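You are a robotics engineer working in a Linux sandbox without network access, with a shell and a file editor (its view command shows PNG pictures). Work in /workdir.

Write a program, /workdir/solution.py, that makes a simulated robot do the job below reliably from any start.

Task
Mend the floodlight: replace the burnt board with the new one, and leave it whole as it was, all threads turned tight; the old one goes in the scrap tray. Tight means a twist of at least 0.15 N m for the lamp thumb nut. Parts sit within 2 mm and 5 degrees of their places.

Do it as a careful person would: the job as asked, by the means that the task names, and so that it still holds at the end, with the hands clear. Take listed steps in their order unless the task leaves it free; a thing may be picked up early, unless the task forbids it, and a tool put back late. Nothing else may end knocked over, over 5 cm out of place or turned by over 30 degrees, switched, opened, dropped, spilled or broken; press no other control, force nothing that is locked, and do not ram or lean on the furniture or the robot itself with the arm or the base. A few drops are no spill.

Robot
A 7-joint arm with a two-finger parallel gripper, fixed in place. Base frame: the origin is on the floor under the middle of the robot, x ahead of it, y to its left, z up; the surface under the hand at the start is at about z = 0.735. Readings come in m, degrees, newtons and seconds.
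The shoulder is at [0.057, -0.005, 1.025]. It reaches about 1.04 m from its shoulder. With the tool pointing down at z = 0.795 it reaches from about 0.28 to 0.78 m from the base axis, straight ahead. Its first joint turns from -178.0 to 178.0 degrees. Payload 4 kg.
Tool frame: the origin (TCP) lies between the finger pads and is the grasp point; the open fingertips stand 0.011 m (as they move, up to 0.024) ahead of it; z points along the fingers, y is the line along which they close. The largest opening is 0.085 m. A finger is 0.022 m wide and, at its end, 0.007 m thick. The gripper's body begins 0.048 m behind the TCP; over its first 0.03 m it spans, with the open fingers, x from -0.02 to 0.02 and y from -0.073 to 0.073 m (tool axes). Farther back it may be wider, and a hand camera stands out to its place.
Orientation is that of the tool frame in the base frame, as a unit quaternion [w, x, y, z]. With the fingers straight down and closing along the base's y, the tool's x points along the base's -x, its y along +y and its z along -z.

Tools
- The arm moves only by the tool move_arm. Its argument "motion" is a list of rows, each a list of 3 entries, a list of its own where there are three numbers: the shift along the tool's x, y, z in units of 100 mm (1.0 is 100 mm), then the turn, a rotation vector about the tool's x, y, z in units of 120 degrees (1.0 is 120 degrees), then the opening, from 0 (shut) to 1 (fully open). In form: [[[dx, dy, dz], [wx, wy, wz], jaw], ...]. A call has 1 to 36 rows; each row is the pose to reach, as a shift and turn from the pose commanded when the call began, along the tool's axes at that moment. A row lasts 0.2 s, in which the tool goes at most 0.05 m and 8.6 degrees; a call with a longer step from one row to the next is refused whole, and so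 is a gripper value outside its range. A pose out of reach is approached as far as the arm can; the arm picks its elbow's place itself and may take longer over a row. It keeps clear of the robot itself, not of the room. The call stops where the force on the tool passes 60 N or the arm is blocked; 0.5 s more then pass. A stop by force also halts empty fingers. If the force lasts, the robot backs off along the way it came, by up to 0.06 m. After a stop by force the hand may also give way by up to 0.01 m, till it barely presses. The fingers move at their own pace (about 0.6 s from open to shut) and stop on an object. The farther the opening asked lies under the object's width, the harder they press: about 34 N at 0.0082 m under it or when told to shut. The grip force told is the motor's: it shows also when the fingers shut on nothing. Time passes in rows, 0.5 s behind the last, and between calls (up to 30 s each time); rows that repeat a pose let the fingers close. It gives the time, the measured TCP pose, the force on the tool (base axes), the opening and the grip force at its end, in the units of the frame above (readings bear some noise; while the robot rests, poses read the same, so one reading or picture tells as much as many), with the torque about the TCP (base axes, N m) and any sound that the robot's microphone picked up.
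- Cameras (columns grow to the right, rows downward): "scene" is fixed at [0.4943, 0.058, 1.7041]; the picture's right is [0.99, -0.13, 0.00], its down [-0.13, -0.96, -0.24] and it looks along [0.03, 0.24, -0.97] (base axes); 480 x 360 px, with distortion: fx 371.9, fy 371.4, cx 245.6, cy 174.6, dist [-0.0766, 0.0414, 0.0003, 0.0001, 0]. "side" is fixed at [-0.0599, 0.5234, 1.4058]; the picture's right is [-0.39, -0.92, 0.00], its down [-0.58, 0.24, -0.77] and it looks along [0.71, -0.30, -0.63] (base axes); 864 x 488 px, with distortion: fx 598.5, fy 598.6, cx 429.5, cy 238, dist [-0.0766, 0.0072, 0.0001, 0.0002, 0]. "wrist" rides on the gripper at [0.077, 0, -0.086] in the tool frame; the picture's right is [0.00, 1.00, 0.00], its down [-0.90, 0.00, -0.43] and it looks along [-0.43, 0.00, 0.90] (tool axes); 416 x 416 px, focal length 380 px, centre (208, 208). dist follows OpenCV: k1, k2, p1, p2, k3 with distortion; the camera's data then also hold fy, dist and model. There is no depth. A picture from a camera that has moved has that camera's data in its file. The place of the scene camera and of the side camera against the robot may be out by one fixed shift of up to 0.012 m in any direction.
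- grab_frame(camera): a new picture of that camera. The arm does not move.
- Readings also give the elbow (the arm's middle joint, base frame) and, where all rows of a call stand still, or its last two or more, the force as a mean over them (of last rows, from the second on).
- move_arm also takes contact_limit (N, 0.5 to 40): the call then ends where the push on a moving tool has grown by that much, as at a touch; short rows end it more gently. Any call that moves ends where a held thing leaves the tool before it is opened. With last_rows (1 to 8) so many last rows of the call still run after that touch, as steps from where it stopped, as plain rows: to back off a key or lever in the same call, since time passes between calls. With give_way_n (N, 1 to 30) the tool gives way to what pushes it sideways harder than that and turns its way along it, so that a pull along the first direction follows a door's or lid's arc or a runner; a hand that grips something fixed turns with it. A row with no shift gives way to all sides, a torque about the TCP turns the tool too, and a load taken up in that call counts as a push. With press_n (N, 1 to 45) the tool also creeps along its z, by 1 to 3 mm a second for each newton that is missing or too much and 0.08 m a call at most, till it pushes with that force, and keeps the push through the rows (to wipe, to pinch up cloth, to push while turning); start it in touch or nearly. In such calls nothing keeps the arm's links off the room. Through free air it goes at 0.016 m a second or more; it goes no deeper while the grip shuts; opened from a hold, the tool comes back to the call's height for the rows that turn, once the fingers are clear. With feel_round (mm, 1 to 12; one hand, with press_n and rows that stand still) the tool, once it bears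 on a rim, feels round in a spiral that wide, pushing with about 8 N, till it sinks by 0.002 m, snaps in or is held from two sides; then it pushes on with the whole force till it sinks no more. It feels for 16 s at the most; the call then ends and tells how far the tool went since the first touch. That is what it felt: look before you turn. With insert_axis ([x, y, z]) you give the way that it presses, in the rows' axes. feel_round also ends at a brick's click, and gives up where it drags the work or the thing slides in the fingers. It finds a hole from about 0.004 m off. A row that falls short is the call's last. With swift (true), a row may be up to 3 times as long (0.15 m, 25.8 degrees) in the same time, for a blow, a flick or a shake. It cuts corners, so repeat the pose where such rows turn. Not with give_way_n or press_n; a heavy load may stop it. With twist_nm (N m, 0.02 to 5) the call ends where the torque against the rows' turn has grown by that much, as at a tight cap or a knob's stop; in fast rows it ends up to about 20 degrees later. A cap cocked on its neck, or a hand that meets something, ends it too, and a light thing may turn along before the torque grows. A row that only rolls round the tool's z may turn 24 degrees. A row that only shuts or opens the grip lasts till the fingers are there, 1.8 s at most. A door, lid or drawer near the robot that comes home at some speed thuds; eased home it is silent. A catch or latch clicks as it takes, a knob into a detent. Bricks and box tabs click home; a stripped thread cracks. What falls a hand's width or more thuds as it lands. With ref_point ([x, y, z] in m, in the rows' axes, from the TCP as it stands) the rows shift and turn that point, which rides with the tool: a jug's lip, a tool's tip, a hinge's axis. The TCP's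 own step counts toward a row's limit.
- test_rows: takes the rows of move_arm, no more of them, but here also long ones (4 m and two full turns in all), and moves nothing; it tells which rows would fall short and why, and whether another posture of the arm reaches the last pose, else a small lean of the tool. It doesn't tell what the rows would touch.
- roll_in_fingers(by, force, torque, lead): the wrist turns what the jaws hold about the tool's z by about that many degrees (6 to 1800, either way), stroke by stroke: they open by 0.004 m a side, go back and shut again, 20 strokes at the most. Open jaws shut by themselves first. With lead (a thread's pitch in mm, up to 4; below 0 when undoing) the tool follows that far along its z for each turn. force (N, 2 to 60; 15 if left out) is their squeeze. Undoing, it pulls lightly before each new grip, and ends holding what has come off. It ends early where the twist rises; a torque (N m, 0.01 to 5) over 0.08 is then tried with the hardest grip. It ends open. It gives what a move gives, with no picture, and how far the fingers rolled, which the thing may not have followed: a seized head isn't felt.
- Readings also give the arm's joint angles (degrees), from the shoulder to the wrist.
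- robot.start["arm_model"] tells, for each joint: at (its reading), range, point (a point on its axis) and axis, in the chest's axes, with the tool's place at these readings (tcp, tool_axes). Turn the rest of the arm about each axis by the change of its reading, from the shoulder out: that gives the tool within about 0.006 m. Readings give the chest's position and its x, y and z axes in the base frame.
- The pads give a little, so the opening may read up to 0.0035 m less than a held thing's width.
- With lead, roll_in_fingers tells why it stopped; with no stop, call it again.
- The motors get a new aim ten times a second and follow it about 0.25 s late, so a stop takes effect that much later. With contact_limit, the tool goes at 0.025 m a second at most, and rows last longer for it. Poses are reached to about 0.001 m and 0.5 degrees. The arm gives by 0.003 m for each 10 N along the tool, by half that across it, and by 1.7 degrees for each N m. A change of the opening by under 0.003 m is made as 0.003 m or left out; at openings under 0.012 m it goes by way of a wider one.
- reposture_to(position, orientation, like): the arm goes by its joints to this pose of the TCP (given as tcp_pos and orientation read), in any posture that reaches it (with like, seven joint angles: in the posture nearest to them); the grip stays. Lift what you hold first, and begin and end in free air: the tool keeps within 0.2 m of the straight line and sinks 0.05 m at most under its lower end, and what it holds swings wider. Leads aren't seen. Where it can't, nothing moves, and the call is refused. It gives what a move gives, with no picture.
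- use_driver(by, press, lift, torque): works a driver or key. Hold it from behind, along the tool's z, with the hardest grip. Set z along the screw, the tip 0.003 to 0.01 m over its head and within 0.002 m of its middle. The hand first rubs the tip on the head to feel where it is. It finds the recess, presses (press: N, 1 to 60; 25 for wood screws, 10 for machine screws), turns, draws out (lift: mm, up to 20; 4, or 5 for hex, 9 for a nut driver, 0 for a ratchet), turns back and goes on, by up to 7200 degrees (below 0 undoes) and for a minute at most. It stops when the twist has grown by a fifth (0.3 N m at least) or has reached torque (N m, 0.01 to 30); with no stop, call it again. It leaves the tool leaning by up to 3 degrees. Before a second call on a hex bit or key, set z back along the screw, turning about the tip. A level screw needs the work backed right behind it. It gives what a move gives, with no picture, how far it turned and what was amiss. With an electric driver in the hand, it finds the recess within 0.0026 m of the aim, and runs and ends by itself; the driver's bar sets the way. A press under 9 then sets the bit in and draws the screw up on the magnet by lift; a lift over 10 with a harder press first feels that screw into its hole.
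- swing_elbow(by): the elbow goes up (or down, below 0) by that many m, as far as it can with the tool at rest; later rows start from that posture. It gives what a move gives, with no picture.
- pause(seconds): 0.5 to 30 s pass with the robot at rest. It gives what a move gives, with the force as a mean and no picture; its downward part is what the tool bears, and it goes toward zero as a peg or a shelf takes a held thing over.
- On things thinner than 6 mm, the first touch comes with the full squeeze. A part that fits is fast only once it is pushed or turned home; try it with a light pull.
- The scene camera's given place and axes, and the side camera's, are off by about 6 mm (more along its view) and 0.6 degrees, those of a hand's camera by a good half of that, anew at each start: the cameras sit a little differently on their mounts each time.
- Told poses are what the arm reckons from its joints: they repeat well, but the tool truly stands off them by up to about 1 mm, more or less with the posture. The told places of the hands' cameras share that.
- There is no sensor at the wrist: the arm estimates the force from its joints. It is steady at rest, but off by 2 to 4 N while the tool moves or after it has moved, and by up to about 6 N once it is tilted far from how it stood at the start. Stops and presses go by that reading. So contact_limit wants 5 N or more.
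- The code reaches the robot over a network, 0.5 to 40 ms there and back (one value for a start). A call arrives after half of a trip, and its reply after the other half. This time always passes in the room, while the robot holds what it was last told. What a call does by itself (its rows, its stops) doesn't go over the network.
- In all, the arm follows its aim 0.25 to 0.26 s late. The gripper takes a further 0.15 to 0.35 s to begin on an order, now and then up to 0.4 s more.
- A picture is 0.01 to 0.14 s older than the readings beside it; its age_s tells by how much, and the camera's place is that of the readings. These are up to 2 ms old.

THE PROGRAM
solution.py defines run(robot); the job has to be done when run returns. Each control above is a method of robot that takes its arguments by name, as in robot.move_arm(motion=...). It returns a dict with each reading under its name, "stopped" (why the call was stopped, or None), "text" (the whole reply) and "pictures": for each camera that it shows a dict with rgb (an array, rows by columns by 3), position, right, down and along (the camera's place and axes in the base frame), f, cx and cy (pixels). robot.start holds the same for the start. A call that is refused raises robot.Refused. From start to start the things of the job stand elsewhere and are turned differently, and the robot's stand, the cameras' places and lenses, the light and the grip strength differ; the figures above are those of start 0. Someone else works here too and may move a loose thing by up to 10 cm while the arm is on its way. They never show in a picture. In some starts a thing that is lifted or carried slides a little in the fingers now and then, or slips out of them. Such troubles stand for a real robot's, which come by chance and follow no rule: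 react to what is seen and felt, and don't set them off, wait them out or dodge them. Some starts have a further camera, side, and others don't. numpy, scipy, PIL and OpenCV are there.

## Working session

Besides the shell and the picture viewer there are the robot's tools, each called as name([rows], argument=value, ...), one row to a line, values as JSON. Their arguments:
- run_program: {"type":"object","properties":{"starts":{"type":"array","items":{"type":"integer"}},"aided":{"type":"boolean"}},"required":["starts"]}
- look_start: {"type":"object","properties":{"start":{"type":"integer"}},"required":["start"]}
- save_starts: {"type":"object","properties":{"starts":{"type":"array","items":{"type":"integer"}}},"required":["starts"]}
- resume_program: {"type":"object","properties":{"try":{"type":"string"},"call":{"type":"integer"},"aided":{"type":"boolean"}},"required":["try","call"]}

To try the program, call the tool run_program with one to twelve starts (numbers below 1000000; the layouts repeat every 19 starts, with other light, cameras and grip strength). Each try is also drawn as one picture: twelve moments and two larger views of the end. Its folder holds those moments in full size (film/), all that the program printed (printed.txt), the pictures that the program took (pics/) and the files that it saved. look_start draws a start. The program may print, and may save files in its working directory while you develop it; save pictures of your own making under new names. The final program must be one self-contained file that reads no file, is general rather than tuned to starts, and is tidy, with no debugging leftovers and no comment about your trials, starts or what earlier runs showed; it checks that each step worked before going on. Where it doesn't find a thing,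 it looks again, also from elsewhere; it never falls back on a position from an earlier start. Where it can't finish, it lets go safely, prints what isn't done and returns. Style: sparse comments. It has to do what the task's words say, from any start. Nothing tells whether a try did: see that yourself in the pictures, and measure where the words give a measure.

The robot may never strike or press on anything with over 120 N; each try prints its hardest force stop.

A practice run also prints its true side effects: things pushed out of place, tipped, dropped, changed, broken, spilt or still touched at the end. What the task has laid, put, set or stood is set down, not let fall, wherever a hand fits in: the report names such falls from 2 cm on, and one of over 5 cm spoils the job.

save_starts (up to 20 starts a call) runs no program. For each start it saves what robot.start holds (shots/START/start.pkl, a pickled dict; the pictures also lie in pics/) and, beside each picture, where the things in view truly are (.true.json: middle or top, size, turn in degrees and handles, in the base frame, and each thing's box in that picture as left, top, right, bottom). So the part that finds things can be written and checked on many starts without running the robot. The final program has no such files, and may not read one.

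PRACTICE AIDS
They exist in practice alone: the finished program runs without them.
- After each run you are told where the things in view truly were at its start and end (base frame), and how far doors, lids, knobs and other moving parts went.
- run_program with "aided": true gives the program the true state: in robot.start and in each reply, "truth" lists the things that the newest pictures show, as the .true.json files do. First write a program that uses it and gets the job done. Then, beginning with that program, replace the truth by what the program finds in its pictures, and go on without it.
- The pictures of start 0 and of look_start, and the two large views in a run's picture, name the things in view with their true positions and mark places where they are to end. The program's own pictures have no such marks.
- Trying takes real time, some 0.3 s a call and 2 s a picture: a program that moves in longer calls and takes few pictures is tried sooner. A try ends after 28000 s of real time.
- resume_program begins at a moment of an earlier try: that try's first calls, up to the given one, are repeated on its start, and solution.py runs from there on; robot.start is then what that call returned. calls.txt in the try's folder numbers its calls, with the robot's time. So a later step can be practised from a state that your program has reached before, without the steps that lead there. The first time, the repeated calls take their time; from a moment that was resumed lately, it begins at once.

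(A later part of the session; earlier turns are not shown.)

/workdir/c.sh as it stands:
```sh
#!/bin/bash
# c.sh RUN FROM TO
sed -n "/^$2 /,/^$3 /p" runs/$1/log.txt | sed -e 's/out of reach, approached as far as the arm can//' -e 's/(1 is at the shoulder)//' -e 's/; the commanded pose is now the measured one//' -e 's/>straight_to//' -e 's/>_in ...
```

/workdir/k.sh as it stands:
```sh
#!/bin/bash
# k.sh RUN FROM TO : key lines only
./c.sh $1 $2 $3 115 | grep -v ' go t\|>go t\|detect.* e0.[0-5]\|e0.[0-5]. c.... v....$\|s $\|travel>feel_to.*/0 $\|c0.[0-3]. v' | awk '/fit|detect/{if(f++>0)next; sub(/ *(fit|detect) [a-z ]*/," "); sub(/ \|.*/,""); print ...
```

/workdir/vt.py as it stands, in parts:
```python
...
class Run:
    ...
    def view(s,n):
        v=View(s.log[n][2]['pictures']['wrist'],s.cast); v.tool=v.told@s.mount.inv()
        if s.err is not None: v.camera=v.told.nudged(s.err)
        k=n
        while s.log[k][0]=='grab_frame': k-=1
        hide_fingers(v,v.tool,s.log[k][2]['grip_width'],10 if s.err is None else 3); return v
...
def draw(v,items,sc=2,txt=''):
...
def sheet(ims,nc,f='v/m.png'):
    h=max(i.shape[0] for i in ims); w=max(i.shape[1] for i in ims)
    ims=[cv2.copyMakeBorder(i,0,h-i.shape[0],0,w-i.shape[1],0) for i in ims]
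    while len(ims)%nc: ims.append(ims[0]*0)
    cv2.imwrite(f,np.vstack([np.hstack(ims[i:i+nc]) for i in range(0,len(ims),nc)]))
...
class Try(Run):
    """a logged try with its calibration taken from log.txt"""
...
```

run_program(starts=[53,56,57,58,59,60])

```text
start 53: the program ran to its end; ended at 676 s after 250 calls; force stops 0; side effects: none; picture: runs/014_start53/film.png
truly, at the start (base frame, m): new board middle [0.458, 0.596, 0.749], turned -41.0 degrees; spacer plate middle [0.506, 0.435, 0.78], turned -45.0 degrees; reflector block middle [0.506, 0.435, 0.792], turned -45.0 degrees; cover pane middle [0.506, 0.435, 0.804], turned -45.0 degrees; front frame middle [0.506, 0.435, 0.811], turned -45.0 degrees; lamp thumb nut middle [0.47, 0.47, 0.822], turned -45.0 degrees; lamp thumb nut middle [0.541, 0.4, 0.822], turned -45.0 degrees; burnt board middle [0.506, 0.435, 0.775], turned -45.0 degrees; scrap tray top [0.695, 0.304, 0.739], turned -46.0 degrees
truly, at the end (base frame, m): new board middle [0.458, 0.596, 0.749], turned -41.0 degrees; spacer plate middle [0.506, 0.435, 0.78], turned -46.0 degrees; reflector block middle [0.505, 0.435, 0.792], turned -46.0 degrees; cover pane middle [0.43, 0.397, 0.738], turned -44.0 degrees; front frame middle [0.309, 0.429, 0.751], turned -45.0 degrees; lamp thumb nut middle [0.42, 0.351, 0.742], turned 37.0 degrees; lamp thumb nut middle [0.39, 0.379, 0.742], turned 49.0 degrees; burnt board middle [0.506, 0.435, 0.775], turned -45.0 degrees; scrap tray top [0.695, 0.304, 0.739], turned -46.0 degrees; ribbed parts rest middle [0.388, 0.518, 0.741], turned -41.0 degrees; scrap tray middle [0.695, 0.304, 0.747], turned -46.0 degrees; o-ring tin middle [0.237, 0.647, 0.744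], turned -37.0 degrees; leaflet middle [0.768, 0.578, 0.868], turned -58.0 degrees; spare cell case middle [0.315, 0.725, 0.744], turned -49.0 degrees
truly, parts that move: blue shipping box right side turns from 90 (shut) to 0 (open) degrees: 0 at the start, 0 to 0 on the way, 0 at the end; blue shipping box right back ear turns from 90 (shut) to 0 (open) degrees: 0 at the start, 0 to 0 on the way, 0 at the end; blue shipping box right lid wing turns from 90 (shut) to 0 (open) degrees: 0 at the start, 0 to 0 on the way, 0 at the end; blue shipping box right front ear turns from 90 (shut) to 0 (open) degrees: -0 at the start, -0 to -0 on the way, -0 at the end
106 INJECT 4 ['far', 6]
108 Looking again: the cover pane slipped out of the fingers.
247 Not done, from this step on: take off the cover pane (the cover pane can't be gripped).

start 56: the program ran to its end; ended at 900 s after 460 calls; force stops 0; side effects: none; picture: runs/014_start56/film.png
truly, at the start (base frame, m): new board middle [0.39, 0.409, 0.749], turned -62.0 degrees; spacer plate middle [0.47, 0.258, 0.78], turned -45.0 degrees; reflector block middle [0.47, 0.258, 0.792], turned -45.0 degrees; cover pane middle [0.47, 0.258, 0.804], turned -45.0 degrees; front frame middle [0.47, 0.258, 0.811], turned -45.0 degrees; lamp thumb nut middle [0.435, 0.293, 0.822], turned -45.0 degrees; lamp thumb nut middle [0.506, 0.223, 0.822], turned -45.0 degrees; burnt board middle [0.47, 0.258, 0.775], turned -45.0 degrees; scrap tray top [0.607, 0.177, 0.739], turned -42.0 degrees; o-ring tin middle [0.202, 0.47, 0.744], turned -37.0 degrees; ribbed parts rest middle [0.297, 0.36, 0.741], turned -62.0 degrees; spare cell case middle [0.279, 0.548, 0.744], turned -49.0 degrees; blue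 shipping box right front ear middle [0.088, 0.483, 0.736], turned to -0.0 degrees (shut 90.0, open 0.0); blue shipping box right side middle [0.15, 0.545, 0.736], turned to 0.0 degrees (shut 90.0, open 0.0); blue shipping box right back ear middle [0.21, 0.605, 0.736], turned to 0.0 degrees (shut 90.0, open 0.0); blue shipping box right lid wing middle [0.262, 0.672, 0.736], turned to 0.0 degrees (shut 90.0, open 0.0)
truly, at the end (base frame, m): new board middle [0.47, 0.258, 0.775], turned -45.0 degrees; spacer plate middle [0.47, 0.258, 0.78], turned -45.0 degrees; reflector block middle [0.47, 0.258, 0.792], turned -45.0 degrees; cover pane middle [0.47, 0.258, 0.804], turned -45.0 degrees; front frame middle [0.47, 0.258, 0.811], turned -46.0 degrees; lamp thumb nut middle [0.386, 0.173, 0.742], turned 166.0 degrees; lamp thumb nut middle [0.354, 0.201, 0.742], turned 63.0 degrees; burnt board middle [0.607, 0.178, 0.741], turned -131.0 degrees; scrap tray top [0.608, 0.177, 0.739], turned -42.0 degrees; ribbed parts rest middle [0.297, 0.361, 0.741], turned -62.0 degrees; scrap tray middle [0.608, 0.177, 0.747], turned -42.0 degrees; o-ring tin middle [0.202, 0.47, 0.744], turned -37.0 degrees
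truly, parts that move: blue shipping box right front ear turns from 90 (shut) to 0 (open) degrees: -0 at the start, -0 to -0 on the way, -0 at the end; blue shipping box right side turns from 90 (shut) to 0 (open) degrees: 0 at the start, 0 to 0 on the way, 0 at the end; blue shipping box right back ear turns from 90 (shut) to 0 (open) degrees: 0 at the start, 0 to 0 on the way, 0 at the end; blue shipping box right lid wing turns from 90 (shut) to 0 (open) degrees: 0 at the start, 0 to 0 on the way, 0 at the end; blue shipping box inner wall turns from 90 (shut) to 0 (open) degrees: -0 at the start, -0 to -0 on the way, -0 at the end; blue shipping box front wall turns from 90 (shut) to 0 (open) degrees: -0 at the start, -0 to -0 on the way, -0 at the end
106 INJECT 4 ['far', 20]
108 Looking again: the cover pane slipped out of the fingers.
154 INJECT 6 ['far', 45]
156 Looking again: the spacer plate slipped out of the fingers.
267 INJECT 10 ['up', 20]
269 Looking again: the reflector block slipped out of the fingers.
338 INJECT 13 ['up', 25]
340 Looking again: the thumb nut slipped out of the fingers.
382 Looking again: the thumb nut sat askew in the fingers.
452 Not done, from this step on: screw the thumb nut tight (the thumb nut doesn't catch its thread).

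start 57: the program ran to its end; ended at 825 s after 396 calls; force stops 0; side effects: none; picture: runs/014_start57/film.png
truly, at the start (base frame, m): new board middle [0.463, 0.49, 0.749], turned -43.0 degrees; spacer plate middle [0.541, 0.258, 0.78], turned -45.0 degrees; reflector block middle [0.541, 0.258, 0.792], turned -45.0 degrees; cover pane middle [0.541, 0.258, 0.804], turned -45.0 degrees; front frame middle [0.541, 0.258, 0.811], turned -45.0 degrees; lamp thumb nut middle [0.506, 0.293, 0.822], turned -45.0 degrees; lamp thumb nut middle [0.576, 0.223, 0.822], turned -45.0 degrees; burnt board middle [0.541, 0.258, 0.775], turned -45.0 degrees; scrap tray top [0.722, 0.148, 0.739], turned -47.0 degrees
truly, at the end (base frame, m): new board middle [0.541, 0.258, 0.775], turned -45.0 degrees; spacer plate middle [0.541, 0.258, 0.78], turned -45.0 degrees; reflector block middle [0.54, 0.259, 0.792], turned -45.0 degrees; cover pane middle [0.54, 0.258, 0.804], turned -45.0 degrees; front frame middle [0.541, 0.258, 0.811], turned -45.0 degrees; lamp thumb nut middle [0.455, 0.159, 0.742], turned -144.0 degrees; lamp thumb nut middle [0.449, 0.182, 0.746], turned 128.0 degrees; burnt board middle [0.721, 0.149, 0.741], turned -137.0 degrees; scrap tray top [0.722, 0.148, 0.739], turned -47.0 degrees; ribbed parts rest middle [0.392, 0.414, 0.741], turned -43.0 degrees; scrap tray middle [0.722, 0.148, 0.747], turned -47.0 degrees; o-ring tin middle [0.272, 0.47, 0.744], turned -37.0 degrees; spare cell case middle [0.35, 0.548, 0.744], turned -49.0 degrees
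truly, parts that move: blue shipping box right side turns from 90 (shut) to 0 (open) degrees: 0 at the start, 0 to 0 on the way, 0 at the end; blue shipping box right back ear turns from 90 (shut) to 0 (open) degrees: 0 at the start, 0 to 0 on the way, 0 at the end; blue shipping box right front ear turns from 90 (shut) to 0 (open) degrees: -0 at the start, -0 to -0 on the way, -0 at the end; blue shipping box right lid wing turns from 90 (shut) to 0 (open) degrees: 0 at the start, 0 to 0 on the way, 0 at the end; blue shipping box front wall turns from 90 (shut) to 0 (open) degrees: -0 at the start, -0 to -0 on the way, -0 at the end
91 INJECT 3 ['far', 60]
93 Looking again: the front frame slipped out of the fingers.
125 INJECT 4 ['far', 120]
127 Looking again: the cover pane slipped out of the fingers.
158 INJECT 5 ['far', 90]
160 Looking again: the reflector block slipped out of the fingers.
334 Looking again: the thumb nut sat askew in the fingers.
393 Not done, from this step on: screw the thumb nut tight (the thumb nut can't be gripped).

start 58: the program ran to its end; ended at 806 s after 404 calls; force stops 0; side effects: none; picture: runs/014_start58/film.png
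truly, at the start (base frame, m): new board middle [0.524, 0.519, 0.749], turned -33.0 degrees; spacer plate middle [0.576, 0.293, 0.78], turned -45.0 degrees; reflector block middle [0.576, 0.293, 0.792], turned -45.0 degrees; cover pane middle [0.576, 0.293, 0.804], turned -45.0 degrees; front frame middle [0.576, 0.293, 0.811], turned -45.0 degrees; lamp thumb nut middle [0.541, 0.329, 0.822], turned -45.0 degrees; lamp thumb nut middle [0.612, 0.258, 0.822], turned -45.0 degrees; burnt board middle [0.576, 0.293, 0.775], turned -45.0 degrees; scrap tray top [0.643, 0.116, 0.739], turned -62.0 degrees; ribbed parts rest middle [0.467, 0.431, 0.741], turned -33.0 degrees
truly, at the end (base frame, m): new board middle [0.577, 0.294, 0.775], turned -45.0 degrees; spacer plate middle [0.577, 0.294, 0.78], turned -45.0 degrees; reflector block middle [0.577, 0.294, 0.792], turned -45.0 degrees; cover pane middle [0.509, 0.259, 0.74], turned -57.0 degrees; front frame middle [0.404, 0.333, 0.751], turned -33.0 degrees; lamp thumb nut middle [0.49, 0.209, 0.742], turned 57.0 degrees; lamp thumb nut middle [0.46, 0.238, 0.742], turned 63.0 degrees; burnt board middle [0.643, 0.115, 0.741], turned -152.0 degrees; scrap tray top [0.643, 0.116, 0.739], turned -62.0 degrees; scrap tray middle [0.643, 0.116, 0.747], turned -62.0 degrees; ribbed parts rest middle [0.468, 0.431, 0.741], turned -33.0 degrees; leaflet middle [0.837, 0.48, 0.868], turned -53.0 degrees; o-ring tin middle [0.308, 0.506, 0.744], turned -37.0 degrees
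truly, parts that move: blue shipping box right back ear turns from 90 (shut) to 0 (open) degrees: 0 at the start, 0 to 0 on the way, 0 at the end; blue shipping box right lid wing turns from 90 (shut) to 0 (open) degrees: 0 at the start, 0 to 0 on the way, 0 at the end; blue shipping box back wall turns from 90 (shut) to 0 (open) degrees: -0 at the start, -0 to -0 on the way, -0 at the end; blue shipping box lid turns from 90 (shut) to 0 (open) degrees: -0 at the start, -0 to -0 on the way, -0 at the end
142 INJECT 6 ['far', 55]
144 Looking again: the spacer plate slipped out of the fingers.
212 INJECT 9 ['left', 60]
214 Looking again: the spacer plate slipped out of the fingers.
237 Looking again: the spacer plate sat askew in the fingers.
286 INJECT 11 ['left', 30]
288 Looking again: the cover pane slipped out of the fingers.
401 Not done, from this step on: put on the cover pane (the cover pane can't be gripped).

start 59: the program ran to its end; ended at 994 s after 567 calls; force stops 0; side effects: none; picture: runs/014_start59/film.png
truly, at the start (base frame, m): new board middle [0.396, 0.522, 0.749], turned -55.0 degrees; spacer plate middle [0.4, 0.329, 0.78], turned -45.0 degrees; reflector block middle [0.4, 0.329, 0.792], turned -45.0 degrees; cover pane middle [0.4, 0.329, 0.804], turned -45.0 degrees; front frame middle [0.4, 0.329, 0.811], turned -45.0 degrees; lamp thumb nut middle [0.364, 0.364, 0.822], turned -45.0 degrees; lamp thumb nut middle [0.435, 0.293, 0.822], turned -45.0 degrees; burnt board middle [0.4, 0.329, 0.775], turned -45.0 degrees; scrap tray top [0.585, 0.237, 0.739], turned -25.0 degrees; scrap tray middle [0.585, 0.237, 0.747], turned -25.0 degrees
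truly, at the end (base frame, m): new board middle [0.4, 0.329, 0.775], turned -45.0 degrees; spacer plate middle [0.4, 0.329, 0.78], turned -45.0 degrees; reflector block middle [0.4, 0.329, 0.792], turned -45.0 degrees; cover pane middle [0.4, 0.329, 0.804], turned -45.0 degrees; front frame middle [0.399, 0.329, 0.811], turned -45.0 degrees; lamp thumb nut middle [0.308, 0.254, 0.742], turned -149.0 degrees; lamp thumb nut middle [0.282, 0.269, 0.742], turned -91.0 degrees; burnt board middle [0.584, 0.238, 0.741], turned -114.0 degrees; scrap tray top [0.585, 0.237, 0.739], turned -25.0 degrees; ribbed parts rest middle [0.308, 0.461, 0.741], turned -56.0 degrees; scrap tray middle [0.585, 0.237, 0.747], turned -25.0 degrees; o-ring tin middle [0.131, 0.541, 0.744], turned -37.0 degrees; spare cell case middle [0.209, 0.619, 0.744], turned -49.0 degrees
truly, parts that move: blue shipping box right side turns from 90 (shut) to 0 (open) degrees: 0 at the start, 0 to 0 on the way, 0 at the end; blue shipping box right back ear turns from 90 (shut) to 0 (open) degrees: 0 at the start, 0 to 0 on the way, 0 at the end; blue shipping box right front ear turns from 90 (shut) to 0 (open) degrees: -0 at the start, -0 to -0 on the way, -0 at the end; blue shipping box right lid wing turns from 90 (shut) to 0 (open) degrees: 0 at the start, 0 to 0 on the way, 0 at the end
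44 INJECT 1 ['far', 40]
46 Looking again: the thumb nut slipped out of the fingers.
93 INJECT 2 ['far', 80]
95 Looking again: the thumb nut slipped out of the fingers.
218 INJECT 8 ['left', 80]
220 Looking again: the new board slipped out of the fingers.
270 INJECT 10 ['left', 100]
272 Looking again: the reflector block slipped out of the fingers.
295 Looking again: the reflector block sat askew in the fingers.
349 INJECT 12 ['left', 60]
351 Looking again: the front frame slipped out of the fingers.
374 Looking again: the front frame sat askew in the fingers.
430 Looking again: the thumb nut sat askew in the fingers.
456 Looking again: the thumb nut sat askew in the fingers.
482 Looking again: the thumb nut sat askew in the fingers.
508 Looking again: the thumb nut sat askew in the fingers.
535 Looking again: the thumb nut sat askew in the fingers.
561 Looking again: the thumb nut sat askew in the fingers.
565 Not done, from this step on: screw the thumb nut tight (the thumb nut doesn't get to its place).

start 60: the program ran to its end; ended at 832 s after 345 calls; force stops 0; side effects: none; picture: runs/014_start60/film.png
truly, at the start (base frame, m): new board middle [0.453, 0.476, 0.749], turned -54.0 degrees; spacer plate middle [0.541, 0.329, 0.78], turned -45.0 degrees; reflector block middle [0.541, 0.329, 0.792], turned -45.0 degrees; cover pane middle [0.541, 0.329, 0.804], turned -45.0 degrees; front frame middle [0.541, 0.329, 0.811], turned -45.0 degrees; lamp thumb nut middle [0.506, 0.364, 0.822], turned -45.0 degrees; lamp thumb nut middle [0.576, 0.293, 0.822], turned -45.0 degrees; burnt board middle [0.541, 0.329, 0.775], turned -45.0 degrees; scrap tray top [0.668, 0.216, 0.739], turned -24.0 degrees
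truly, at the end (base frame, m): new board middle [0.541, 0.329, 0.775], turned -45.0 degrees; spacer plate middle [0.54, 0.329, 0.78], turned -45.0 degrees; reflector block middle [0.541, 0.33, 0.792], turned -45.0 degrees; cover pane middle [0.54, 0.329, 0.804], turned -45.0 degrees; front frame middle [0.541, 0.33, 0.811], turned -45.0 degrees; lamp thumb nut middle [0.506, 0.364, 0.822], turned 55.0 degrees; lamp thumb nut middle [0.576, 0.293, 0.822], turned 51.0 degrees; burnt board middle [0.669, 0.217, 0.741], turned -114.0 degrees; scrap tray top [0.668, 0.216, 0.739], turned -24.0 degrees; scrap tray middle [0.668, 0.216, 0.747], turned -24.0 degrees; leaflet middle [0.806, 0.454, 0.868], turned -42.0 degrees; ribbed parts rest middle [0.368, 0.415, 0.741], turned -54.0 degrees
truly, parts that move: blue shipping box right side turns from 90 (shut) to 0 (open) degrees: 0 at the start, 0 to 0 on the way, 0 at the end; blue shipping box right back ear turns from 90 (shut) to 0 (open) degrees: 0 at the start, 0 to 0 on the way, 0 at the end; blue shipping box right lid wing turns from 90 (shut) to 0 (open) degrees: 0 at the start, 0 to 0 on the way, 0 at the end; blue shipping box right front ear turns from 90 (shut) to 0 (open) degrees: -0 at the start, -0 to -0 on the way, -0 at the end; blue shipping box inner wall turns from 90 (shut) to 0 (open) degrees: -0 at the start, -0 to -0 on the way, -0 at the end
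343 The floodlight is mended.
```

```bash
cd /workdir && ./k.sh 014_start57 312 396 | cut -c1-140 | head -70; echo ------; ./k.sh 014_start59 44 110 | cut -c1-140 | head -50;  ./k.sh 014_start59 410 458 | cut -c1-140 | head -50
```

```text
313 PIC 0.1s [438.2 197. 744.8] y0.1 t5.4 e0.87 c1.00 v1.00
317 PIC [438.8 197.3 744.7] y135.9 t8.0 e0.82 c1.00 v1.00
319 pick_up>feel_to [439.1 196.4 759.3] F [0.2, -0.4, 6.5] w34.0/1 
320 PIC [438.5 197.1 744.7] y136.0 t7.9 e0.77 c1.00 v1.00
321 pick_up>grip [439.2 194. 759.7] F [-1.9, -4.1, 8.5] w24.5/35 
325 start_thread>over_stud>raise_elbow [504.7 293. 869. ] F [0.4, -1.2, -0.1] w24.5/34 {'': 'row 1'}
326 screw_on>start_thread>over_stud [504.7 292.7 869.5] F [0.4, -2.1, 0.4] w24.5/35 
327 PIC [505.1 292.8 854.1] y177.3 t2.2 e0.70 c1.00 v0.72
 HOLD [-11.09 0.12 24.45] [ 0.6 11.7 -0.1] was [ 0.19 0. 15.17] [ 0.8 3.2 -0.2]
329 PIC [456.7 172.1 846.6] y135.6 t0.8 e0.72 c1.00 v0.78
 HOLD [-11.15 0.16 24.51] [ 0.6 11.7 -0.1] was [-11.09 0.12 24.45] [ 0.6 11.7 -0.1]
331 set_down>travel>feel_to [444.9 182.9 804.6] F [0.8, -1.6, 1.5] w24.5/34 
332 park>set_down>feel_to [444.7 183.6 766.3] F [0.6, -2.6, 3.9] w24.5/35 
333 set_down>release>grip [444.6 183.5 764.7] F [1.4, -2.4, 1.3] w32.5/0 
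Looking again: the thumb nut sat askew in the fingers.
335 grip [444.6 182.6 869.1] F [1.4, -1.9, -0.3] w32.5/0 
336 PIC 0.3s [448.6 182.3 748.8] y-2.1 t4.5 e0.87 c1.00 v1.00
338 PIC [449.4 182.2 746.1] y135.6 t5.5 e0.77 c1.00 v1.00
341 PIC [448.5 182.1 749.5] y135.4 t4.1 e0.79 c1.00 v1.00
343 pick_up>feel_to [448.5 181.9 766.6] F [1.5, -1.8, 1.5] w34.0/0 | 7: CONTACT 
344 pick_up>feel_to [448.9 181.6 766.6] F [1.6, -2.0, 1.5] w34.0/0 | 4: CONTACT 
349 PIC353 PIC [454.8 159.5 743.6] y136.0 t2.1 e0.65 c1.00 v1.00
357 PIC 0.1s [454.6 159.8 744.5] y0.4 t4.7 e0.71 c1.00 v1.00
361 PIC 0.1s [454.9 159.8 744.3] y0.3 t3.7 e0.65 c1.00 v1.00
363 PIC 0.1s [450. 181.9 746. ] y0.2 t2.4 e0.74 c1.00 v1.00
367 PIC371 PIC [454.7 159.4 743.5] y135.9 t1.4 e0.65 c1.00 v1.00
373 PIC 0.1s [450. 181.9 745.9] y0.3 t1.9 e0.73 c1.00 v1.00
377 PIC381 PIC [454.8 159.5 743.5] y135.6 t2.0 e0.62 c1.00 v1.00
385 PIC389 PIC [454.8 159.7 743.5] y135.9 t1.5 e0.64 c1.00 v1.00
393 PIC [448.3 182.9 749.5] y135.5 t8.9 e0.74 c1.00 v1.00
Not done, from this step on: screw the thumb nut tight (the thumb nut can't be gripped).
394 withdraw>grip [444.8 185.4 794.5] F [-0.2, -1.6, 1.4] w42.0/0 
------
INJECT 1 ['far', 40]
Looking again: the thumb nut slipped out of the fingers.
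47 grip [347.9 327.2 870.2] F [-0.1, -0.1, 1.4] w32.8/0 
48 PIC 0.1s [280.1 259.4 746.7] y-0.1 t2.5 e0.90 c1.00 v1.00
50 PIC [280. 259.1 746.4] y135.0 t4.4 e0.94 c1.00 v1.00
53 PIC57 PIC [313.3 215.5 746.1] y134.9 t7.6 e0.85 c1.00 v1.00
59 pick_up>feel_to [314.3 215. 758.9] F [1.0, -0.1, 2.8] w33.6/0 
60 PIC [312.6 215.9 745.9] y134.9 t7.5 e0.78 c1.00 v1.00
61 pick_up>grip [314. 215.6 759.8] F [-0.4, 0.2, 6.5] w24.1/36 
65 PIC [314.9 244.7 856.4] y135.0 t0.9 e0.70 c1.00 v0.69
 HOLD [ 0.34 0.46 13.98] [ 0.2 4.9 -0. ] was [ 0.56 0. 13.94] [ 0.2 4.9 -0. ]
67 set_down>travel>feel_to [312.8 244.8 798.4] F [-0.8, -0.7, 1.5] w24.1/35 
68 park>set_down>feel_to [313.6 244.5 761.1] F [-0.3, -0.7, 1.3] w24.1/36 | 15: CONTACT 
69 park>set_down>feel_to [313.7 244.6 761.1] F [0.4, -0.5, 0.6] w24.1/36 | 4: CONTACT 
70 set_down>release>grip [313.7 244.6 761.1] F [0.2, -0.4, 0.3] w32.8/0 
72 PIC [314.3 244.3 746.1] y134.9 t5.7 e0.94 c1.00 v1.00
done: take off the thumb nut
74 unscrew>over_stud>raise_elbow [434.4 294. 870.7] F [-1.6, -1.0, 1.4] w32.8/0 {'': 'row 1'}
75 unscrew>over_stud [434.3 294.3 870.7] F [-0.1, -0.2, 0.4] w32.8/0 
76 PIC [434.5 293.8 828. ] y134.3 t0.0 e0.91 c1.00 v1.00
77 unscrew>feel_to [433.9 294. 841.3] F [0.6, -0.9, 1.7] w32.8/0 
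78 unscrew>stroke [435.3 293.2 842.7] F [1.5, -0.6, -14.0] w24.4/40 
79 unscrew>swing_back [435.2 294.5 842.4] F [-0.3, -0.3, 1.0] w33.9/0 
80 unscrew>stroke [435. 293.4 843.9] F [-1.4, -3.3, -10.6] w24.1/39 
81 unscrew>swing_back [434.3 294.3 843.4] F [-0.1, 0.1, 0.7] w33.9/0 
82 unscrew>stroke [435.6 293.4 844.7] F [2.5, -1.4, -13.5] w24.4/40 
83 unscrew>swing_back [434.7 294. 843.8] F [-0.6, 0.4, 1.2] w33.9/0 
84 unscrew>stroke [435.6 293.3 845. ] F [2.7, -1.2, -14.4] w24.4/40 
85 unscrew>swing_back [434.5 294.4 844.9] F [0.1, -0.5, 1.2] w33.9/0 
86 unscrew>stroke [435.6 293.2 846.2] F [1.9, 0.2, -13.0] w24.1/40 
87 unscrew>swing_back [434.7 294.3 845.3] F [0.3, -1.1, 0.3] w33.6/0 
88 unscrew>stroke [435.4 293.3 846.6] F [1.0, -0.8, -14.3] w24.4/40 
89 unscrew>swing_back [434.3 293.9 847. ] F [-0.8, -0.7, -0.3] w33.9/0 
90 unscrew>stroke [435.2 293.4 848.1] F [2.2, -0.1, -13.0] w24.1/39 
91 unscrew>swing_back [434.5 293.9 847.3] F [0.3, -0.1, 0.7] w33.9/0 
92 unscrew>stroke [434.9 293.7 853.5] F [-1.0, -0.3, 0.0] w24.4/40 
INJECT 2 ['far', 80]
Looking again: the thumb nut slipped out of the fingers.
96 grip [355.3 282.5 870.1] F [-0.3, -0.9, 0.0] w32.8/0 
97 PIC 0.2s [313.6 245.9 749.1] y-0.1 t1.7 e0.91 c1.00 v1.00
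99 PIC 0.2s [314.1 244.8 747.3] y0.6 t5.6 e0.87 c1.00 v1.00
101 PIC 0.5s [313.9 246.8 751.9] y-3.5 t3.5 e1.00 c1.00 v1.00
104 PIC106 PIC [307.2 389. 746.5] y133.8 t9.1 e0.91 c1.00 v1.00
108 pick_up>feel_to [308.4 388.4 761.6] F [-0.2, -0.8, 2.4] w33.1/0 | 9: CONTACT 
109 pick_up>feel_to [308.3 388.3 761.4] F [0.6, -1.9, 7.8] w33.1/0 
110 PIC
410 screw_on>start_thread>over_stud [364. 365.2 870.4] F [-0.6, -0.6, -0.2] w24.1/40 
411 PIC [363.6 365.4 855.8] y-165.8 t3.2 e0.69 c1.00 v0.69
 HOLD [-0.22 0.41 15.99] [ 0.2 -0.3 -0. ] was [ 0.33 0. 14.22] [ 0.5 4. -0. ]
413 screw_on>start_thread>feel_to [364.1 364.2 847.1] F [-1.8, -0.1, 0.7] w24.1/40 
414 screw_on>start_thread>stroke [363.8 364.8 851.4] F [0.1, -0.2, 0.4] w24.1/39 
416 screw_on>start_thread [364.7 364.4 869.7] F [0.3, -1.2, -0.3] w24.1/40 
417 PIC [364.7 365.2 854.1] y-166.0 t0.5 e0.71 c1.00 v0.71
 HOLD [-0.08 0.49 15.99] [ 0.2 -0.3 -0. ] was [-0.22 0.41 15.99] [ 0.2 -0.3 -0. ]
419 screw_on>start_thread>feel_to [364.4 364.2 847.6] F [-1.1, -0.1, -0.6] w24.1/40 
420 screw_on>start_thread>stroke [364.6 364.1 851.3] F [-1.3, -0.2, 0.0] w24.1/40 
422 screw_on>start_thread [365.5 364.5 870.5] F [-0.2, -0.4, 1.2] w24.1/40 
423 PIC [365.6 365. 854.7] y-165.8 t0.4 e0.69 c1.00 v0.71
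 HOLD [ 0.12 0.38 17.84] [ -0.1 -12.1 -0.1] was [-0.08 0.49 15.99] [ 0.2 -0.3 -0. ]
425 PIC [314.4 244.2 853. ] y135.3 t2.6 e0.71 c1.00 v0.72
 HOLD [ 0.16 0.44 17.86] [ -0.1 -12.1 -0.1] was [ 0.12 0.38 17.84] [ -0.1 -12.1 -0.1]
427 set_down>travel>feel_to [316.6 241.2 802.2] F [-0.9, -0.3, 1.3] w24.1/40 
428 park>set_down>feel_to [316.8 241.7 762.1] F [-0.5, 0.1, 1.2] w24.1/40 
429 set_down>release>grip [316.8 241.7 762.1] F [-0.5, 0.1, 1.2] w32.8/0 
Looking again: the thumb nut sat askew in the fingers.
431 grip [317. 241.9 870.7] F [-0.5, -1.2, 1.2] w32.8/0 
432 PIC [312.5 246.2 750.2] y135.0 t0.4 e0.96 c1.00 v1.00
434 PIC [312.7 245.7 746.2] y134.9 t4.5 e0.91 c1.00 v1.00
437 PIC [313.7 245. 745.1] y134.8 t4.1 e0.82 c1.00 v1.00
439 PIC [313.6 245. 746. ] y134.7 t7.7 e0.83 c1.00 v1.00
441 pick_up>feel_to [315.2 244.8 759.3] F [2.4, -1.2, 2.3] w33.9/0 
442 PIC [313.4 245.3 746. ] y134.8 t7.6 e0.74 c1.00 v1.00
443 pick_up>grip [313.9 244.9 760. ] F [-0.6, -0.8, 5.6] w23.5/40 
447 start_thread>over_stud>raise_elbow [363.9 364.6 870.5] F [0.2, -0.6, 0.5] w23.5/40 {'': 'row 1'}
448 screw_on>start_thread>over_stud [364.4 364.7 870.7] F [-0.7, -1.0, -1.0] w23.5/40 
449 PIC [364.6 365. 856.5] y-165.8 t4.0 e0.67 c1.00 v0.69
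 HOLD [-0.71 0.32 17.74] [ -0.4 -11.2 0.1] was [-0.32 0. 14.02] [-0.3 3.8 0. ]
451 PIC [314.3 244. 852.8] y135.0 t3.9 e0.65 c1.00 v0.71
 HOLD [-10.73 0.47 23.77] [-0.4 14.3 -0. ] was [-0.71 0.32 17.74] [ -0.4 -11.2 0.1]
453 set_down>travel>feel_to [302.8 255.8 804.3] F [-0.4, -0.5, 0.1] w23.5/40 
454 park>set_down>feel_to [303.1 256.1 764.9] F [0.2, 0.0, 0.8] w23.5/40 
455 set_down>release>grip [303.2 256.1 764.9] F [0.2, 0.1, 0.8] w32.8/0 
Looking again: the thumb nut sat askew in the fingers.
457 grip [302.5 255.9 870.2] F [-0.8, -1.3, 0.0] w32.8/0 
458 PIC
```

```bash
cd /workdir && ./k.sh 014_start56 326 456 | cut -c1-140 | head -90
```

```text
326 stack>feel_to [469.4 257.7 821.3] F [0.0, -0.5, 0.3] w56.1/42 | 9: CONTACT 
327 stack>feel_to [469.4 257.7 821.3] F [-0.1, -0.3, 0.3] w56.1/41 | 4: CONTACT 
328 stack>release>grip [469.4 257.7 821.3] F [-0.1, -0.5, 0.0] w64.7/0 
330 PIC [469.4 257.9 815.6] y135.3 t0.1 e0.97 c1.00 v1.00
done: put on the front frame
333 PIC [384.9 173.7 749.9] y135.1 t1.0 e1.00 c1.00 v1.00
335 pick_up>feel_to [384.9 172.7 761. ] F [-0.3, -1.7, -1.1] w33.7/0 
336 PIC [385.5 173.1 749.1] y135.1 t0.2 e0.96 c1.00 v0.97
337 pick_up>grip [384.9 172.6 761.1] F [-0.4, -1.8, -0.9] w24.1/42 
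INJECT 13 ['up', 25]
Looking again: the thumb nut slipped out of the fingers.
341 grip [385.4 173.1 786.3] F [-1.3, -0.4, -2.4] w32.7/0 
343 PIC 0.3s [353. 202.1 753.9] y0.0 t1.0 e1.00 c1.00 v1.00
345 PIC [413.6 202.5 746.5] y134.7 t7.2 e1.00 c1.00 v1.00
348 PIC [413.7 201.8 744.2] y135.1 t5.9 e0.76 c1.00 v1.00
350 pick_up>feel_to [415.9 200.1 760.2] F [-0.1, -1.1, 5.6] w34.0/0 
351 PIC356 PIC [414.3 202.4 743.7] y135.2 t5.2 e0.71 c1.00 v1.00
358 pick_up>feel_to [414.6 200.2 760.5] F [-1.1, -1.8, 0.4] w33.7/0 | 9: CONTACT 
359 pick_up>feel_to [414.8 200.2 760.4] F [-0.5, -1.2, 0.6] w33.7/0 | 6: CONTACT 
365 PIC [413.7 202.3 745.6] y135.2 t8.8 e0.90 c1.00 v1.00
367 pick_up>feel_to [414.2 201.5 759.7] F [-0.6, -0.4, 4.2] w33.7/0 
368 PIC [413.4 202.5 745.7] y135.2 t8.7 e0.78 c1.00 v1.00
369 pick_up>grip [414.7 199.5 760. ] F [0.3, -3.9, 6.1] w24.4/42 
373 start_thread>over_stud>raise_elbow [434.5 293.4 870. ] F [-0.5, -1.2, -0.9] w24.4/42 {'': 'row 1'}
374 screw_on>start_thread>over_stud [434.7 292.9 870. ] F [-1.7, -1.7, -1.6] w24.4/42 
375 PIC [434.6 293.1 855.6] y-177.8 t4.9 e0.69 c1.00 v0.71
 HOLD [-10.63 0.7 24.16] [ 1.2 14. -0.1] was [ 0.12 0. 14.49] [ 1.5 4.3 -0.3]
377 PIC [382.7 172.8 850. ] y135.2 t1.1 e0.62 c1.00 v0.74
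 HOLD [-12.75 0.75 27.52] [ 1.6 11.2 -0.1] was [-10.63 0.7 24.16] [ 1.2 14. -0.1]
379 set_down>travel>feel_to [370.7 183.9 807.7] F [-2.1, -0.1, -0.5] w24.4/42 
380 park>set_down>feel_to [371.1 183.9 768. ] F [-2.4, -1.0, -1.0] w24.4/42 
381 set_down>release>grip [371. 183.8 768. ] F [-2.2, -1.1, -0.9] w32.3/0 
Looking again: the thumb nut sat askew in the fingers.
383 grip [371.3 184.1 869.7] F [-1.4, -0.8, -0.9] w32.3/0 
384 PIC 0.2s [352.1 202.6 753. ] y0.0 t0.3 e0.99 c1.00 v1.00
387 PIC [375.8 181.1 746.7] y134.7 t8.7 e0.96 c1.00 v1.00
390 PIC [375.9 180.8 746. ] y134.6 t9.5 e0.86 c1.00 v1.00
392 pick_up>feel_to [377.7 180.1 759.5] F [-0.5, -1.9, 4.4] w33.3/0 
393 PIC [375.8 181.2 745.9] y134.6 t9.6 e0.86 c1.00 v1.00
394 pick_up>grip [378.5 180.9 760.3] F [1.0, -0.6, 5.7] w24.4/42 
398 start_thread>over_stud>raise_elbow [435.6 293.8 869.9] F [-1.0, -0.1, -1.3] w24.4/42 {'': 'row 1'}
399 screw_on>start_thread>over_stud [435.7 293.4 870. ] F [-0.8, 0.0, -1.6] w24.4/41 
400 PIC [436. 293.7 855.6] y-178.0 t2.6 e0.81 c1.00 v0.69
 HOLD [-0.64 0.3 14.59] [-0.1 0.9 0. ] was [-0.11 0. 14.58] [-0.1 0.9 0. ]
402 screw_on>start_thread>feel_to [434.3 293.3 848.3] F [-0.2, -1.0, -0.3] w24.4/41 | 11: CONTACT 
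403 screw_on>start_thread>feel_to [434. 293.4 848. ] F [-1.1, -1.4, 2.9] w24.4/42 
404 screw_on>start_thread>stroke [434.2 293.1 851.8] F [-0.9, -0.7, -0.4] w24.4/42 
406 screw_on>start_thread [434.6 293.8 870.1] F [-0.8, 1.1, 0.0] w24.4/42 
407 PIC [434.5 294.2 855.8] y-178.3 t3.0 e0.83 c1.00 v0.69
 HOLD [-0.47 0.35 14.61] [-0.1 0.9 0. ] was [-0.64 0.3 14.59] [-0.1 0.9 0. ]
409 screw_on>start_thread>feel_to [433.9 293.5 845.6] F [-2.1, 0.1, -0.5] w24.4/42 
410 screw_on>start_thread>stroke [433.8 293.7 849.6] F [-0.3, -1.7, -0.4] w24.4/42 
412 screw_on>start_thread [434.3 293.6 870.5] F [-0.4, -0.5, -1.6] w24.4/42 
413 PIC [434.5 293.7 855.9] y-178.3 t3.0 e0.83 c1.00 v0.69
 HOLD [-0.34 0.31 14.64] [-0.1 0.9 0. ] was [-0.47 0.35 14.61] [-0.1 0.9 0. ]
415 screw_on>start_thread>feel_to [433.7 293.3 845.4] F [-1.6, -0.2, -0.4] w24.4/42 
416 screw_on>start_thread>stroke [433.3 293.9 849.7] F [-0.5, -1.2, -2.1] w24.4/42 
418 screw_on>start_thread [434.8 293. 871.2] F [-1.2, -0.8, -0.4] w24.4/42 
419 PIC [434.8 293.3 856.5] y-178.4 t3.3 e0.83 c1.00 v0.69
 HOLD [-0.17 0.31 14.67] [-0.1 0.9 0. ] was [-0.34 0.31 14.64] [-0.1 0.9 0. ]
421 screw_on>start_thread>feel_to [435.7 293.6 849.2] F [0.3, -0.6, -0.2] w24.4/42 | 11: CONTACT 
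422 screw_on>start_thread>feel_to [435.7 293.7 849.2] F [0.5, -0.3, -0.6] w24.4/42 | 5: CONTACT 
423 screw_on>start_thread>stroke [436. 293. 853.1] F [-2.9, -0.8, -1.6] w24.4/42 
425 screw_on>start_thread [436.9 293.3 870. ] F [-0.3, -0.7, -2.0] w24.4/42 
426 PIC [436.8 293.7 855.4] y-178.1 t3.8 e0.81 c1.00 v0.69
 HOLD [-0.03 0.34 14.7 ] [-0.1 0.9 0. ] was [-0.17 0.31 14.67] [-0.1 0.9 0. ]
428 screw_on>start_thread>feel_to [435.5 292.1 849.2] F [0.3, -0.6, 0.3] w24.4/42 | 11: CONTACT 
429 screw_on>start_thread>feel_to [435.4 292.2 849.2] F [0.2, -0.4, 0.1] w24.4/42 | 5: CONTACT 
430 screw_on>start_thread>stroke [434.8 292.3 852.9] F [-0.4, -2.2, -1.0] w24.4/42 
432 screw_on>start_thread [435.3 292.7 870. ] F [-1.8, 0.0, -2.1] w24.4/42 
433 PIC [435.1 292.9 855.3] y-178.3 t3.8 e0.85 c1.00 v0.69
 HOLD [ 0.1 0.34 14.75] [-0.1 0.9 0. ] was [-0.03 0.34 14.7 ] [-0.1 0.9 0. ]
435 screw_on>start_thread>feel_to [434.9 294.2 849.3] F [-0.8, -1.0, 0.6] w24.4/42 | 11: CONTACT 
436 screw_on>start_thread>feel_to [434.9 294.2 849.3] F [-0.5, -0.8, 0.4] w24.4/42 | 5: CONTACT 
437 screw_on>start_thread>stroke [434.8 294.2 853. ] F [0.3, -1.2, -2.1] w24.4/42 
439 screw_on>start_thread [435.1 294.5 869.9] F [-0.8, -0.3, -0.7] w24.4/42 
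440 PIC [434.8 294.7 855.5] y-178.2 t4.2 e0.83 c1.00 v0.69
 HOLD [ 0.23 0.37 14.79] [-0.1 0.9 0. ] was [ 0.1 0.34 14.75] [-0.1 0.9 0. ]
442 screw_on>start_thread>feel_to [433.5 293.9 846.1] F [-1.1, -1.9, -1.1] w24.4/42 
443 screw_on>start_thread>stroke [433.3 294. 849.8] F [0.2, -1.2, -1.8] w24.4/42 
445 screw_on>start_thread [433.8 293.5 870. ] F [-0.1, -0.3, -1.6] w24.4/42 
446 PIC [433.4 293.9 855.3] y-178.4 t4.2 e0.83 c1.00 v0.69
 HOLD [ 0.36 0.38 14.84] [-0.1 0.9 0. ] was [ 0.23 0.37 14.79] [-0.1 0.9 0. ]
448 screw_on>start_thread>feel_to [437.7 293.5 849.8] F [-0.9, 0.1, 0.5] w24.4/42 | 11: CONTACT 
449 screw_on>start_thread>feel_to [437.6 293.5 849.8] F [-0.7, 0.3, 0.5] w24.4/42 | 5: CONTACT 
450 screw_on>start_thread>stroke [437.7 293.6 853.5] F [0.0, -0.7, -2.6] w24.4/42 
452 screw_on>start_thread [437.6 294. 869.8] F [-2.0, -0.5, -2.6] w24.4/42 
Not done, from this step on: screw the thumb nut tight (the thumb nut doesn't catch its thread).
454 set_down>travel>feel_to [385.5 173.1 799.4] F [-0.1, -0.5, 0.0] w24.4/42 
455 withdraw>set_down>feel_to [385.7 173. 762.6] F [-1.1, -1.0, -0.8] w24.4/42 | 15: CONTACT 
```

```bash
cd /workdir && cat > t23.py <<'E'
from vt import *
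ims=[]
for run,ns in (('014_start56',[333,336,343,348,351,375,400,426]),('014_start57',[313,317,320,327]),('014_start59',[57,60,411,423])):
    t=Try(run)
    for n in ns:
        ims.append(draw(t.view(n),[],1,f'{run} {n}'))
sheet(ims,4)
E
python3 t23.py; grep -n "thumb nut" runs/014_start57/log.txt | sed -n 1,400p | awk 'NR>4' | head -0; ./k.sh 014_start57 40 95 | grep -v "stroke\|swing" | cut -c1-120
```

```text
46 PIC [457.5 171.6 856.8] y135.7 t0.8 e1.00 c1.00 v0.68
 HOLD [-1.32 0.23 12.21] [-0. 0. -0.] was [ 0. 0. 12.19] [0. 0. 0.]
48 set_down>travel>feel_to [455.2 173.9 795.4] F [1.1, -1.0, 0.5] w24.0/35 
49 park>set_down>feel_to [455.1 174. 760.5] F [-1.8, -2.6, 1.6] w24.0/34 | 13: CONTACT 
50 park>set_down>feel_to [455.2 174. 760.5] F [-1.8, -2.3, 1.5] w24.0/35 | 5: CONTACT 
51 set_down>release>grip [455.2 174. 760.5] F [-1.7, -2.2, 1.1] w32.8/0 
53 PIC [455.8 174.2 750.9] y135.6 t0.9 e1.00 c1.00 v1.00
done: take off the thumb nut
55 unscrew>over_stud>raise_elbow [576.2 223.5 869.2] F [0.1, -2.9, -0.3] w32.8/0 {'': 'row 1'}
56 unscrew>over_stud [576.4 223.8 869.2] F [-0.6, -0.2, -0.2] w32.8/0 
57 PIC [576.3 223.4 827.2] y134.9 t0.0 e0.92 c1.00 v1.00
58 unscrew>feel_to [576.3 223.8 840.2] F [0.9, -0.5, -0.1] w32.8/0 
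76 PIC [426.3 199. 857.3] y135.7 t0.3 e1.00 c1.00 v0.68
 HOLD [-1.52 0.24 11.53] [-0. 0. -0.] was [ 0. 0. 11.49] [0. 0. 0.]
78 set_down>travel>feel_to [423.6 201.9 794.1] F [1.4, -1.7, 2.0] w24.0/34 
79 park>set_down>feel_to [423.7 201.3 759.3] F [2.9, -2.2, 0.7] w24.0/35 | 14: CONTACT 
80 park>set_down>feel_to [423.7 201.3 759.3] F [2.7, -2.2, 0.5] w24.0/34 | 6: CONTACT 
81 set_down>release>grip [423.7 201.3 759.3] F [3.0, -2.3, 0.2] w32.8/0 
83 PIC [424.1 201.1 750.5] y135.6 t1.2 e1.00 c1.00 v1.00
done: take off the thumb nut
86 PIC [540.7 258.6 814.6] y135.6 t0.3 e0.95 c1.00 v1.00
88 pick_up>feel_to [540.1 258.4 820.4] F [1.4, -1.5, 1.1] w65.6/0 
89 PIC [540.7 258.5 814.4] y135.6 t0.1 e0.92 c1.00 v0.69
90 pick_up>grip [540.1 258.6 820.6] F [2.2, -1.7, 0.6] w55.9/35 
91 pick_up>lift>feel_to [540.3 258.3 870. ] F [-0.8, -0.9, -3.4] w55.9/35 
INJECT 3 ['far', 60]
Looking again: the front frame slipped out of the fingers.
94 grip [482.3 275.6 869.3] F [2.3, -1.0, 0.9] w63.9/0 
95 PIC
```

View /workdir/v/m.png

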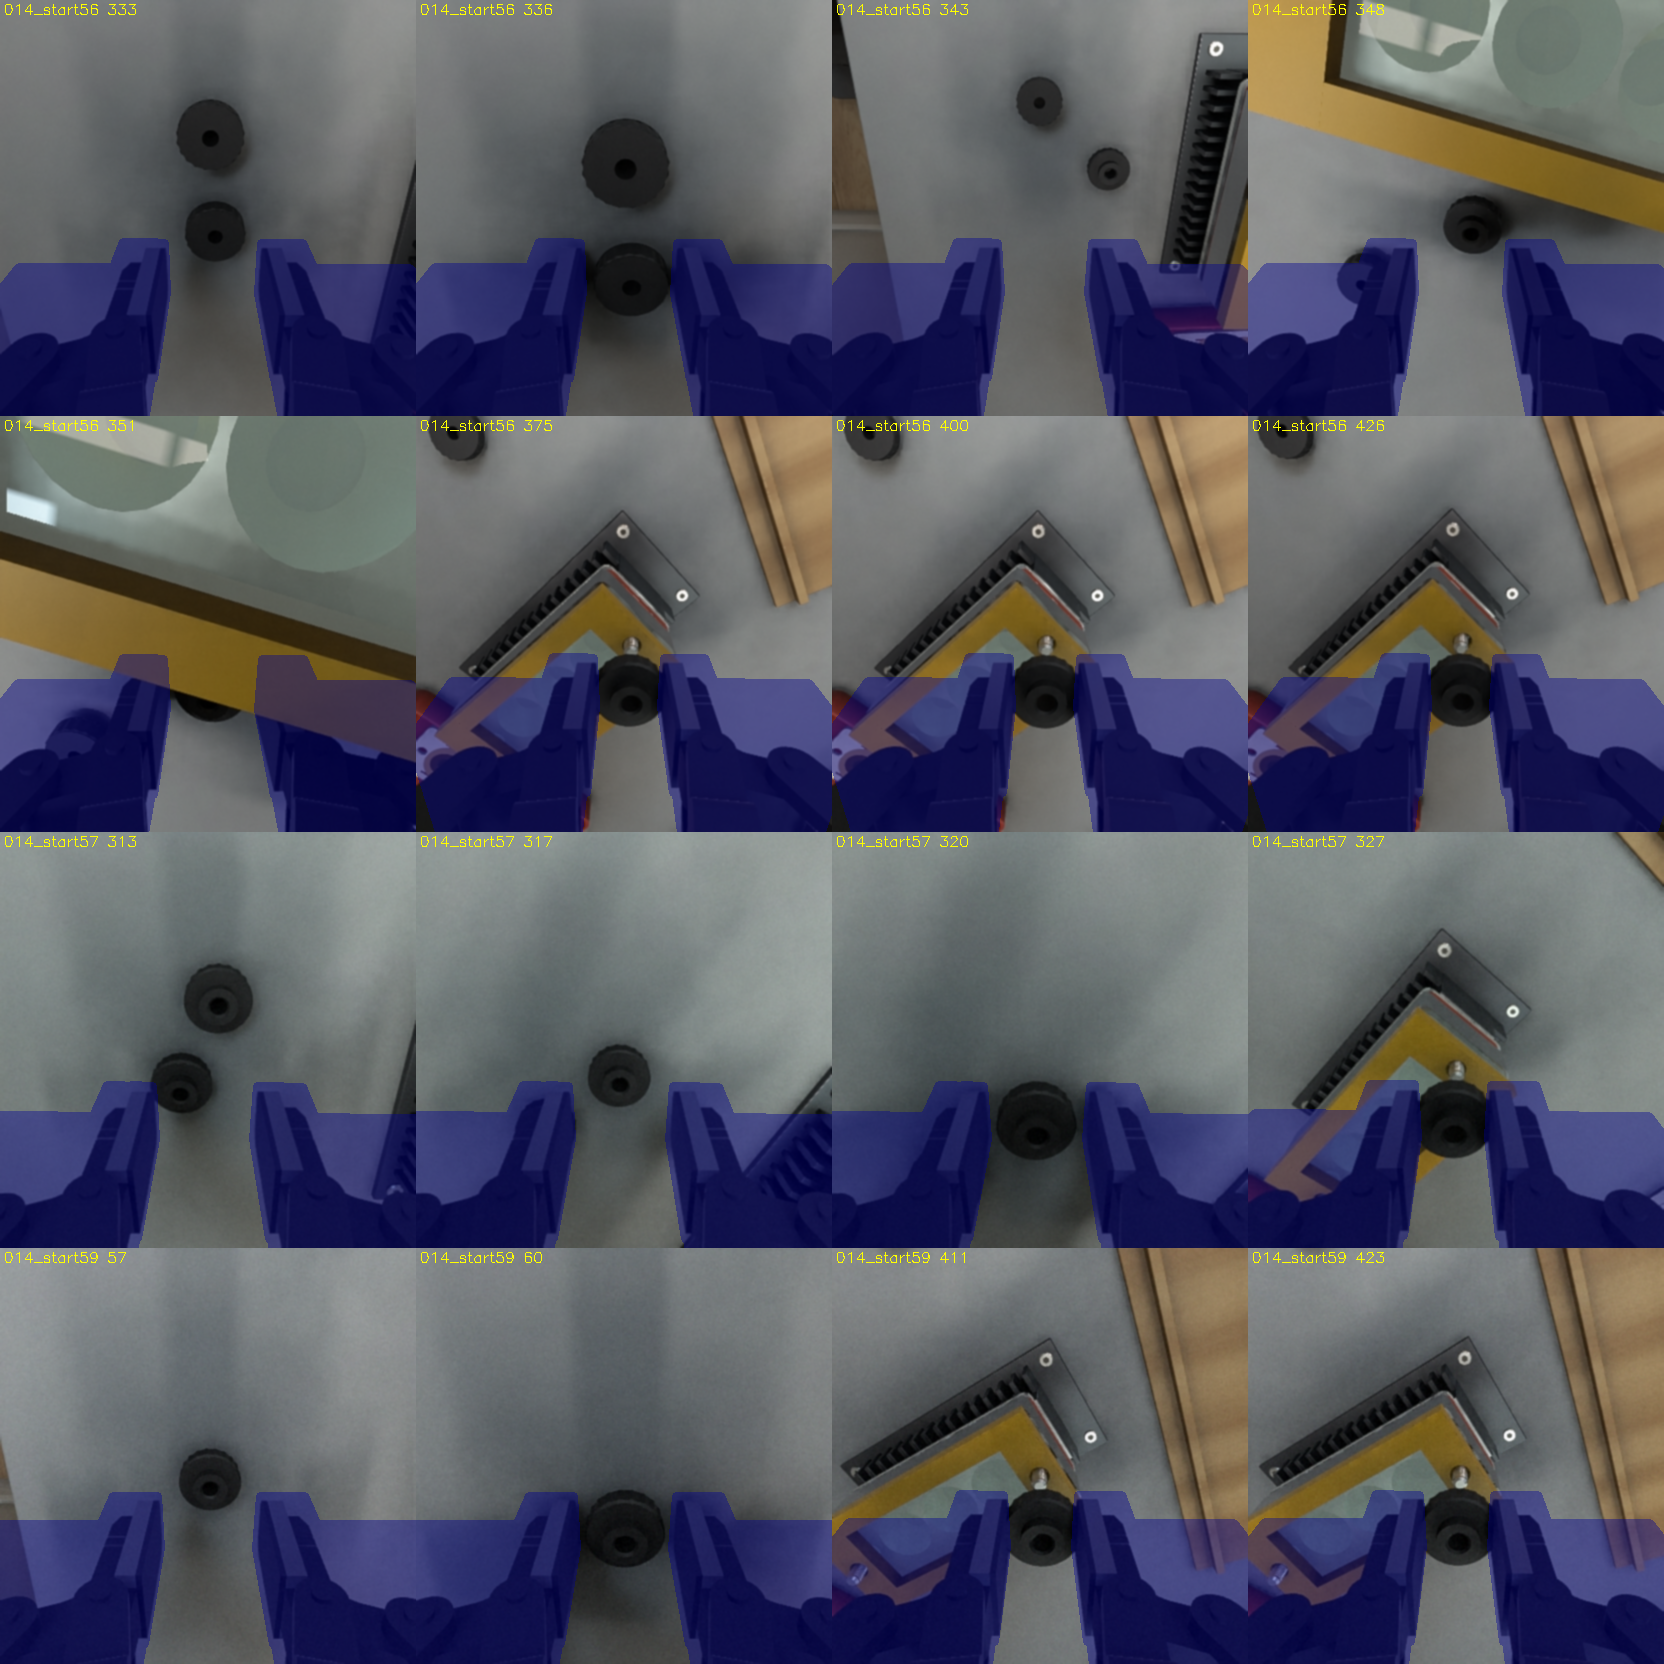

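```bash
cd /workdir && for d in runs/0{07,08,09,10,11,12,13,14}_*; do [ -f $d/log.txt ] && awk -v d=$d '/INJECT/{inj=NR} /^done/{s++} /Looking again/{ if(NR-inj>6||!inj) print d, "step",s, $0}' $d/log.txt; done | grep -v "askew" ; ls -d runs/0{07,08,09,10,11,12,13,14}_* | wc -l
```

```text
runs/010_start18 step 5 Looking again: the reflector block slipped out of the fingers.
runs/010_start2 step 3 Looking again: the front frame slipped out of the fingers.
runs/010_start6 step 2 Looking again: the thumb nut isn't on its stud.
runs/010_start6 step 2 Looking again: the thumb nut isn't on its stud.
runs/011_start27 step 8 Looking again: the new board slipped out of the fingers.
runs/011_start33 step 3 Looking again: the front frame slipped out of the fingers.
runs/011_start33 step 9 Looking again: the spacer plate slipped out of the fingers.
runs/011_start33 step 11 Looking again: the cover pane slipped out of the fingers.
runs/012_start12 step 6 Looking again: the spacer plate slipped out of the fingers.
runs/012_start42 step 5 Looking again: the reflector block slipped out of the fingers.
runs/012_start42 step 7 Looking again: the burnt board slipped out of the fingers.
51
```

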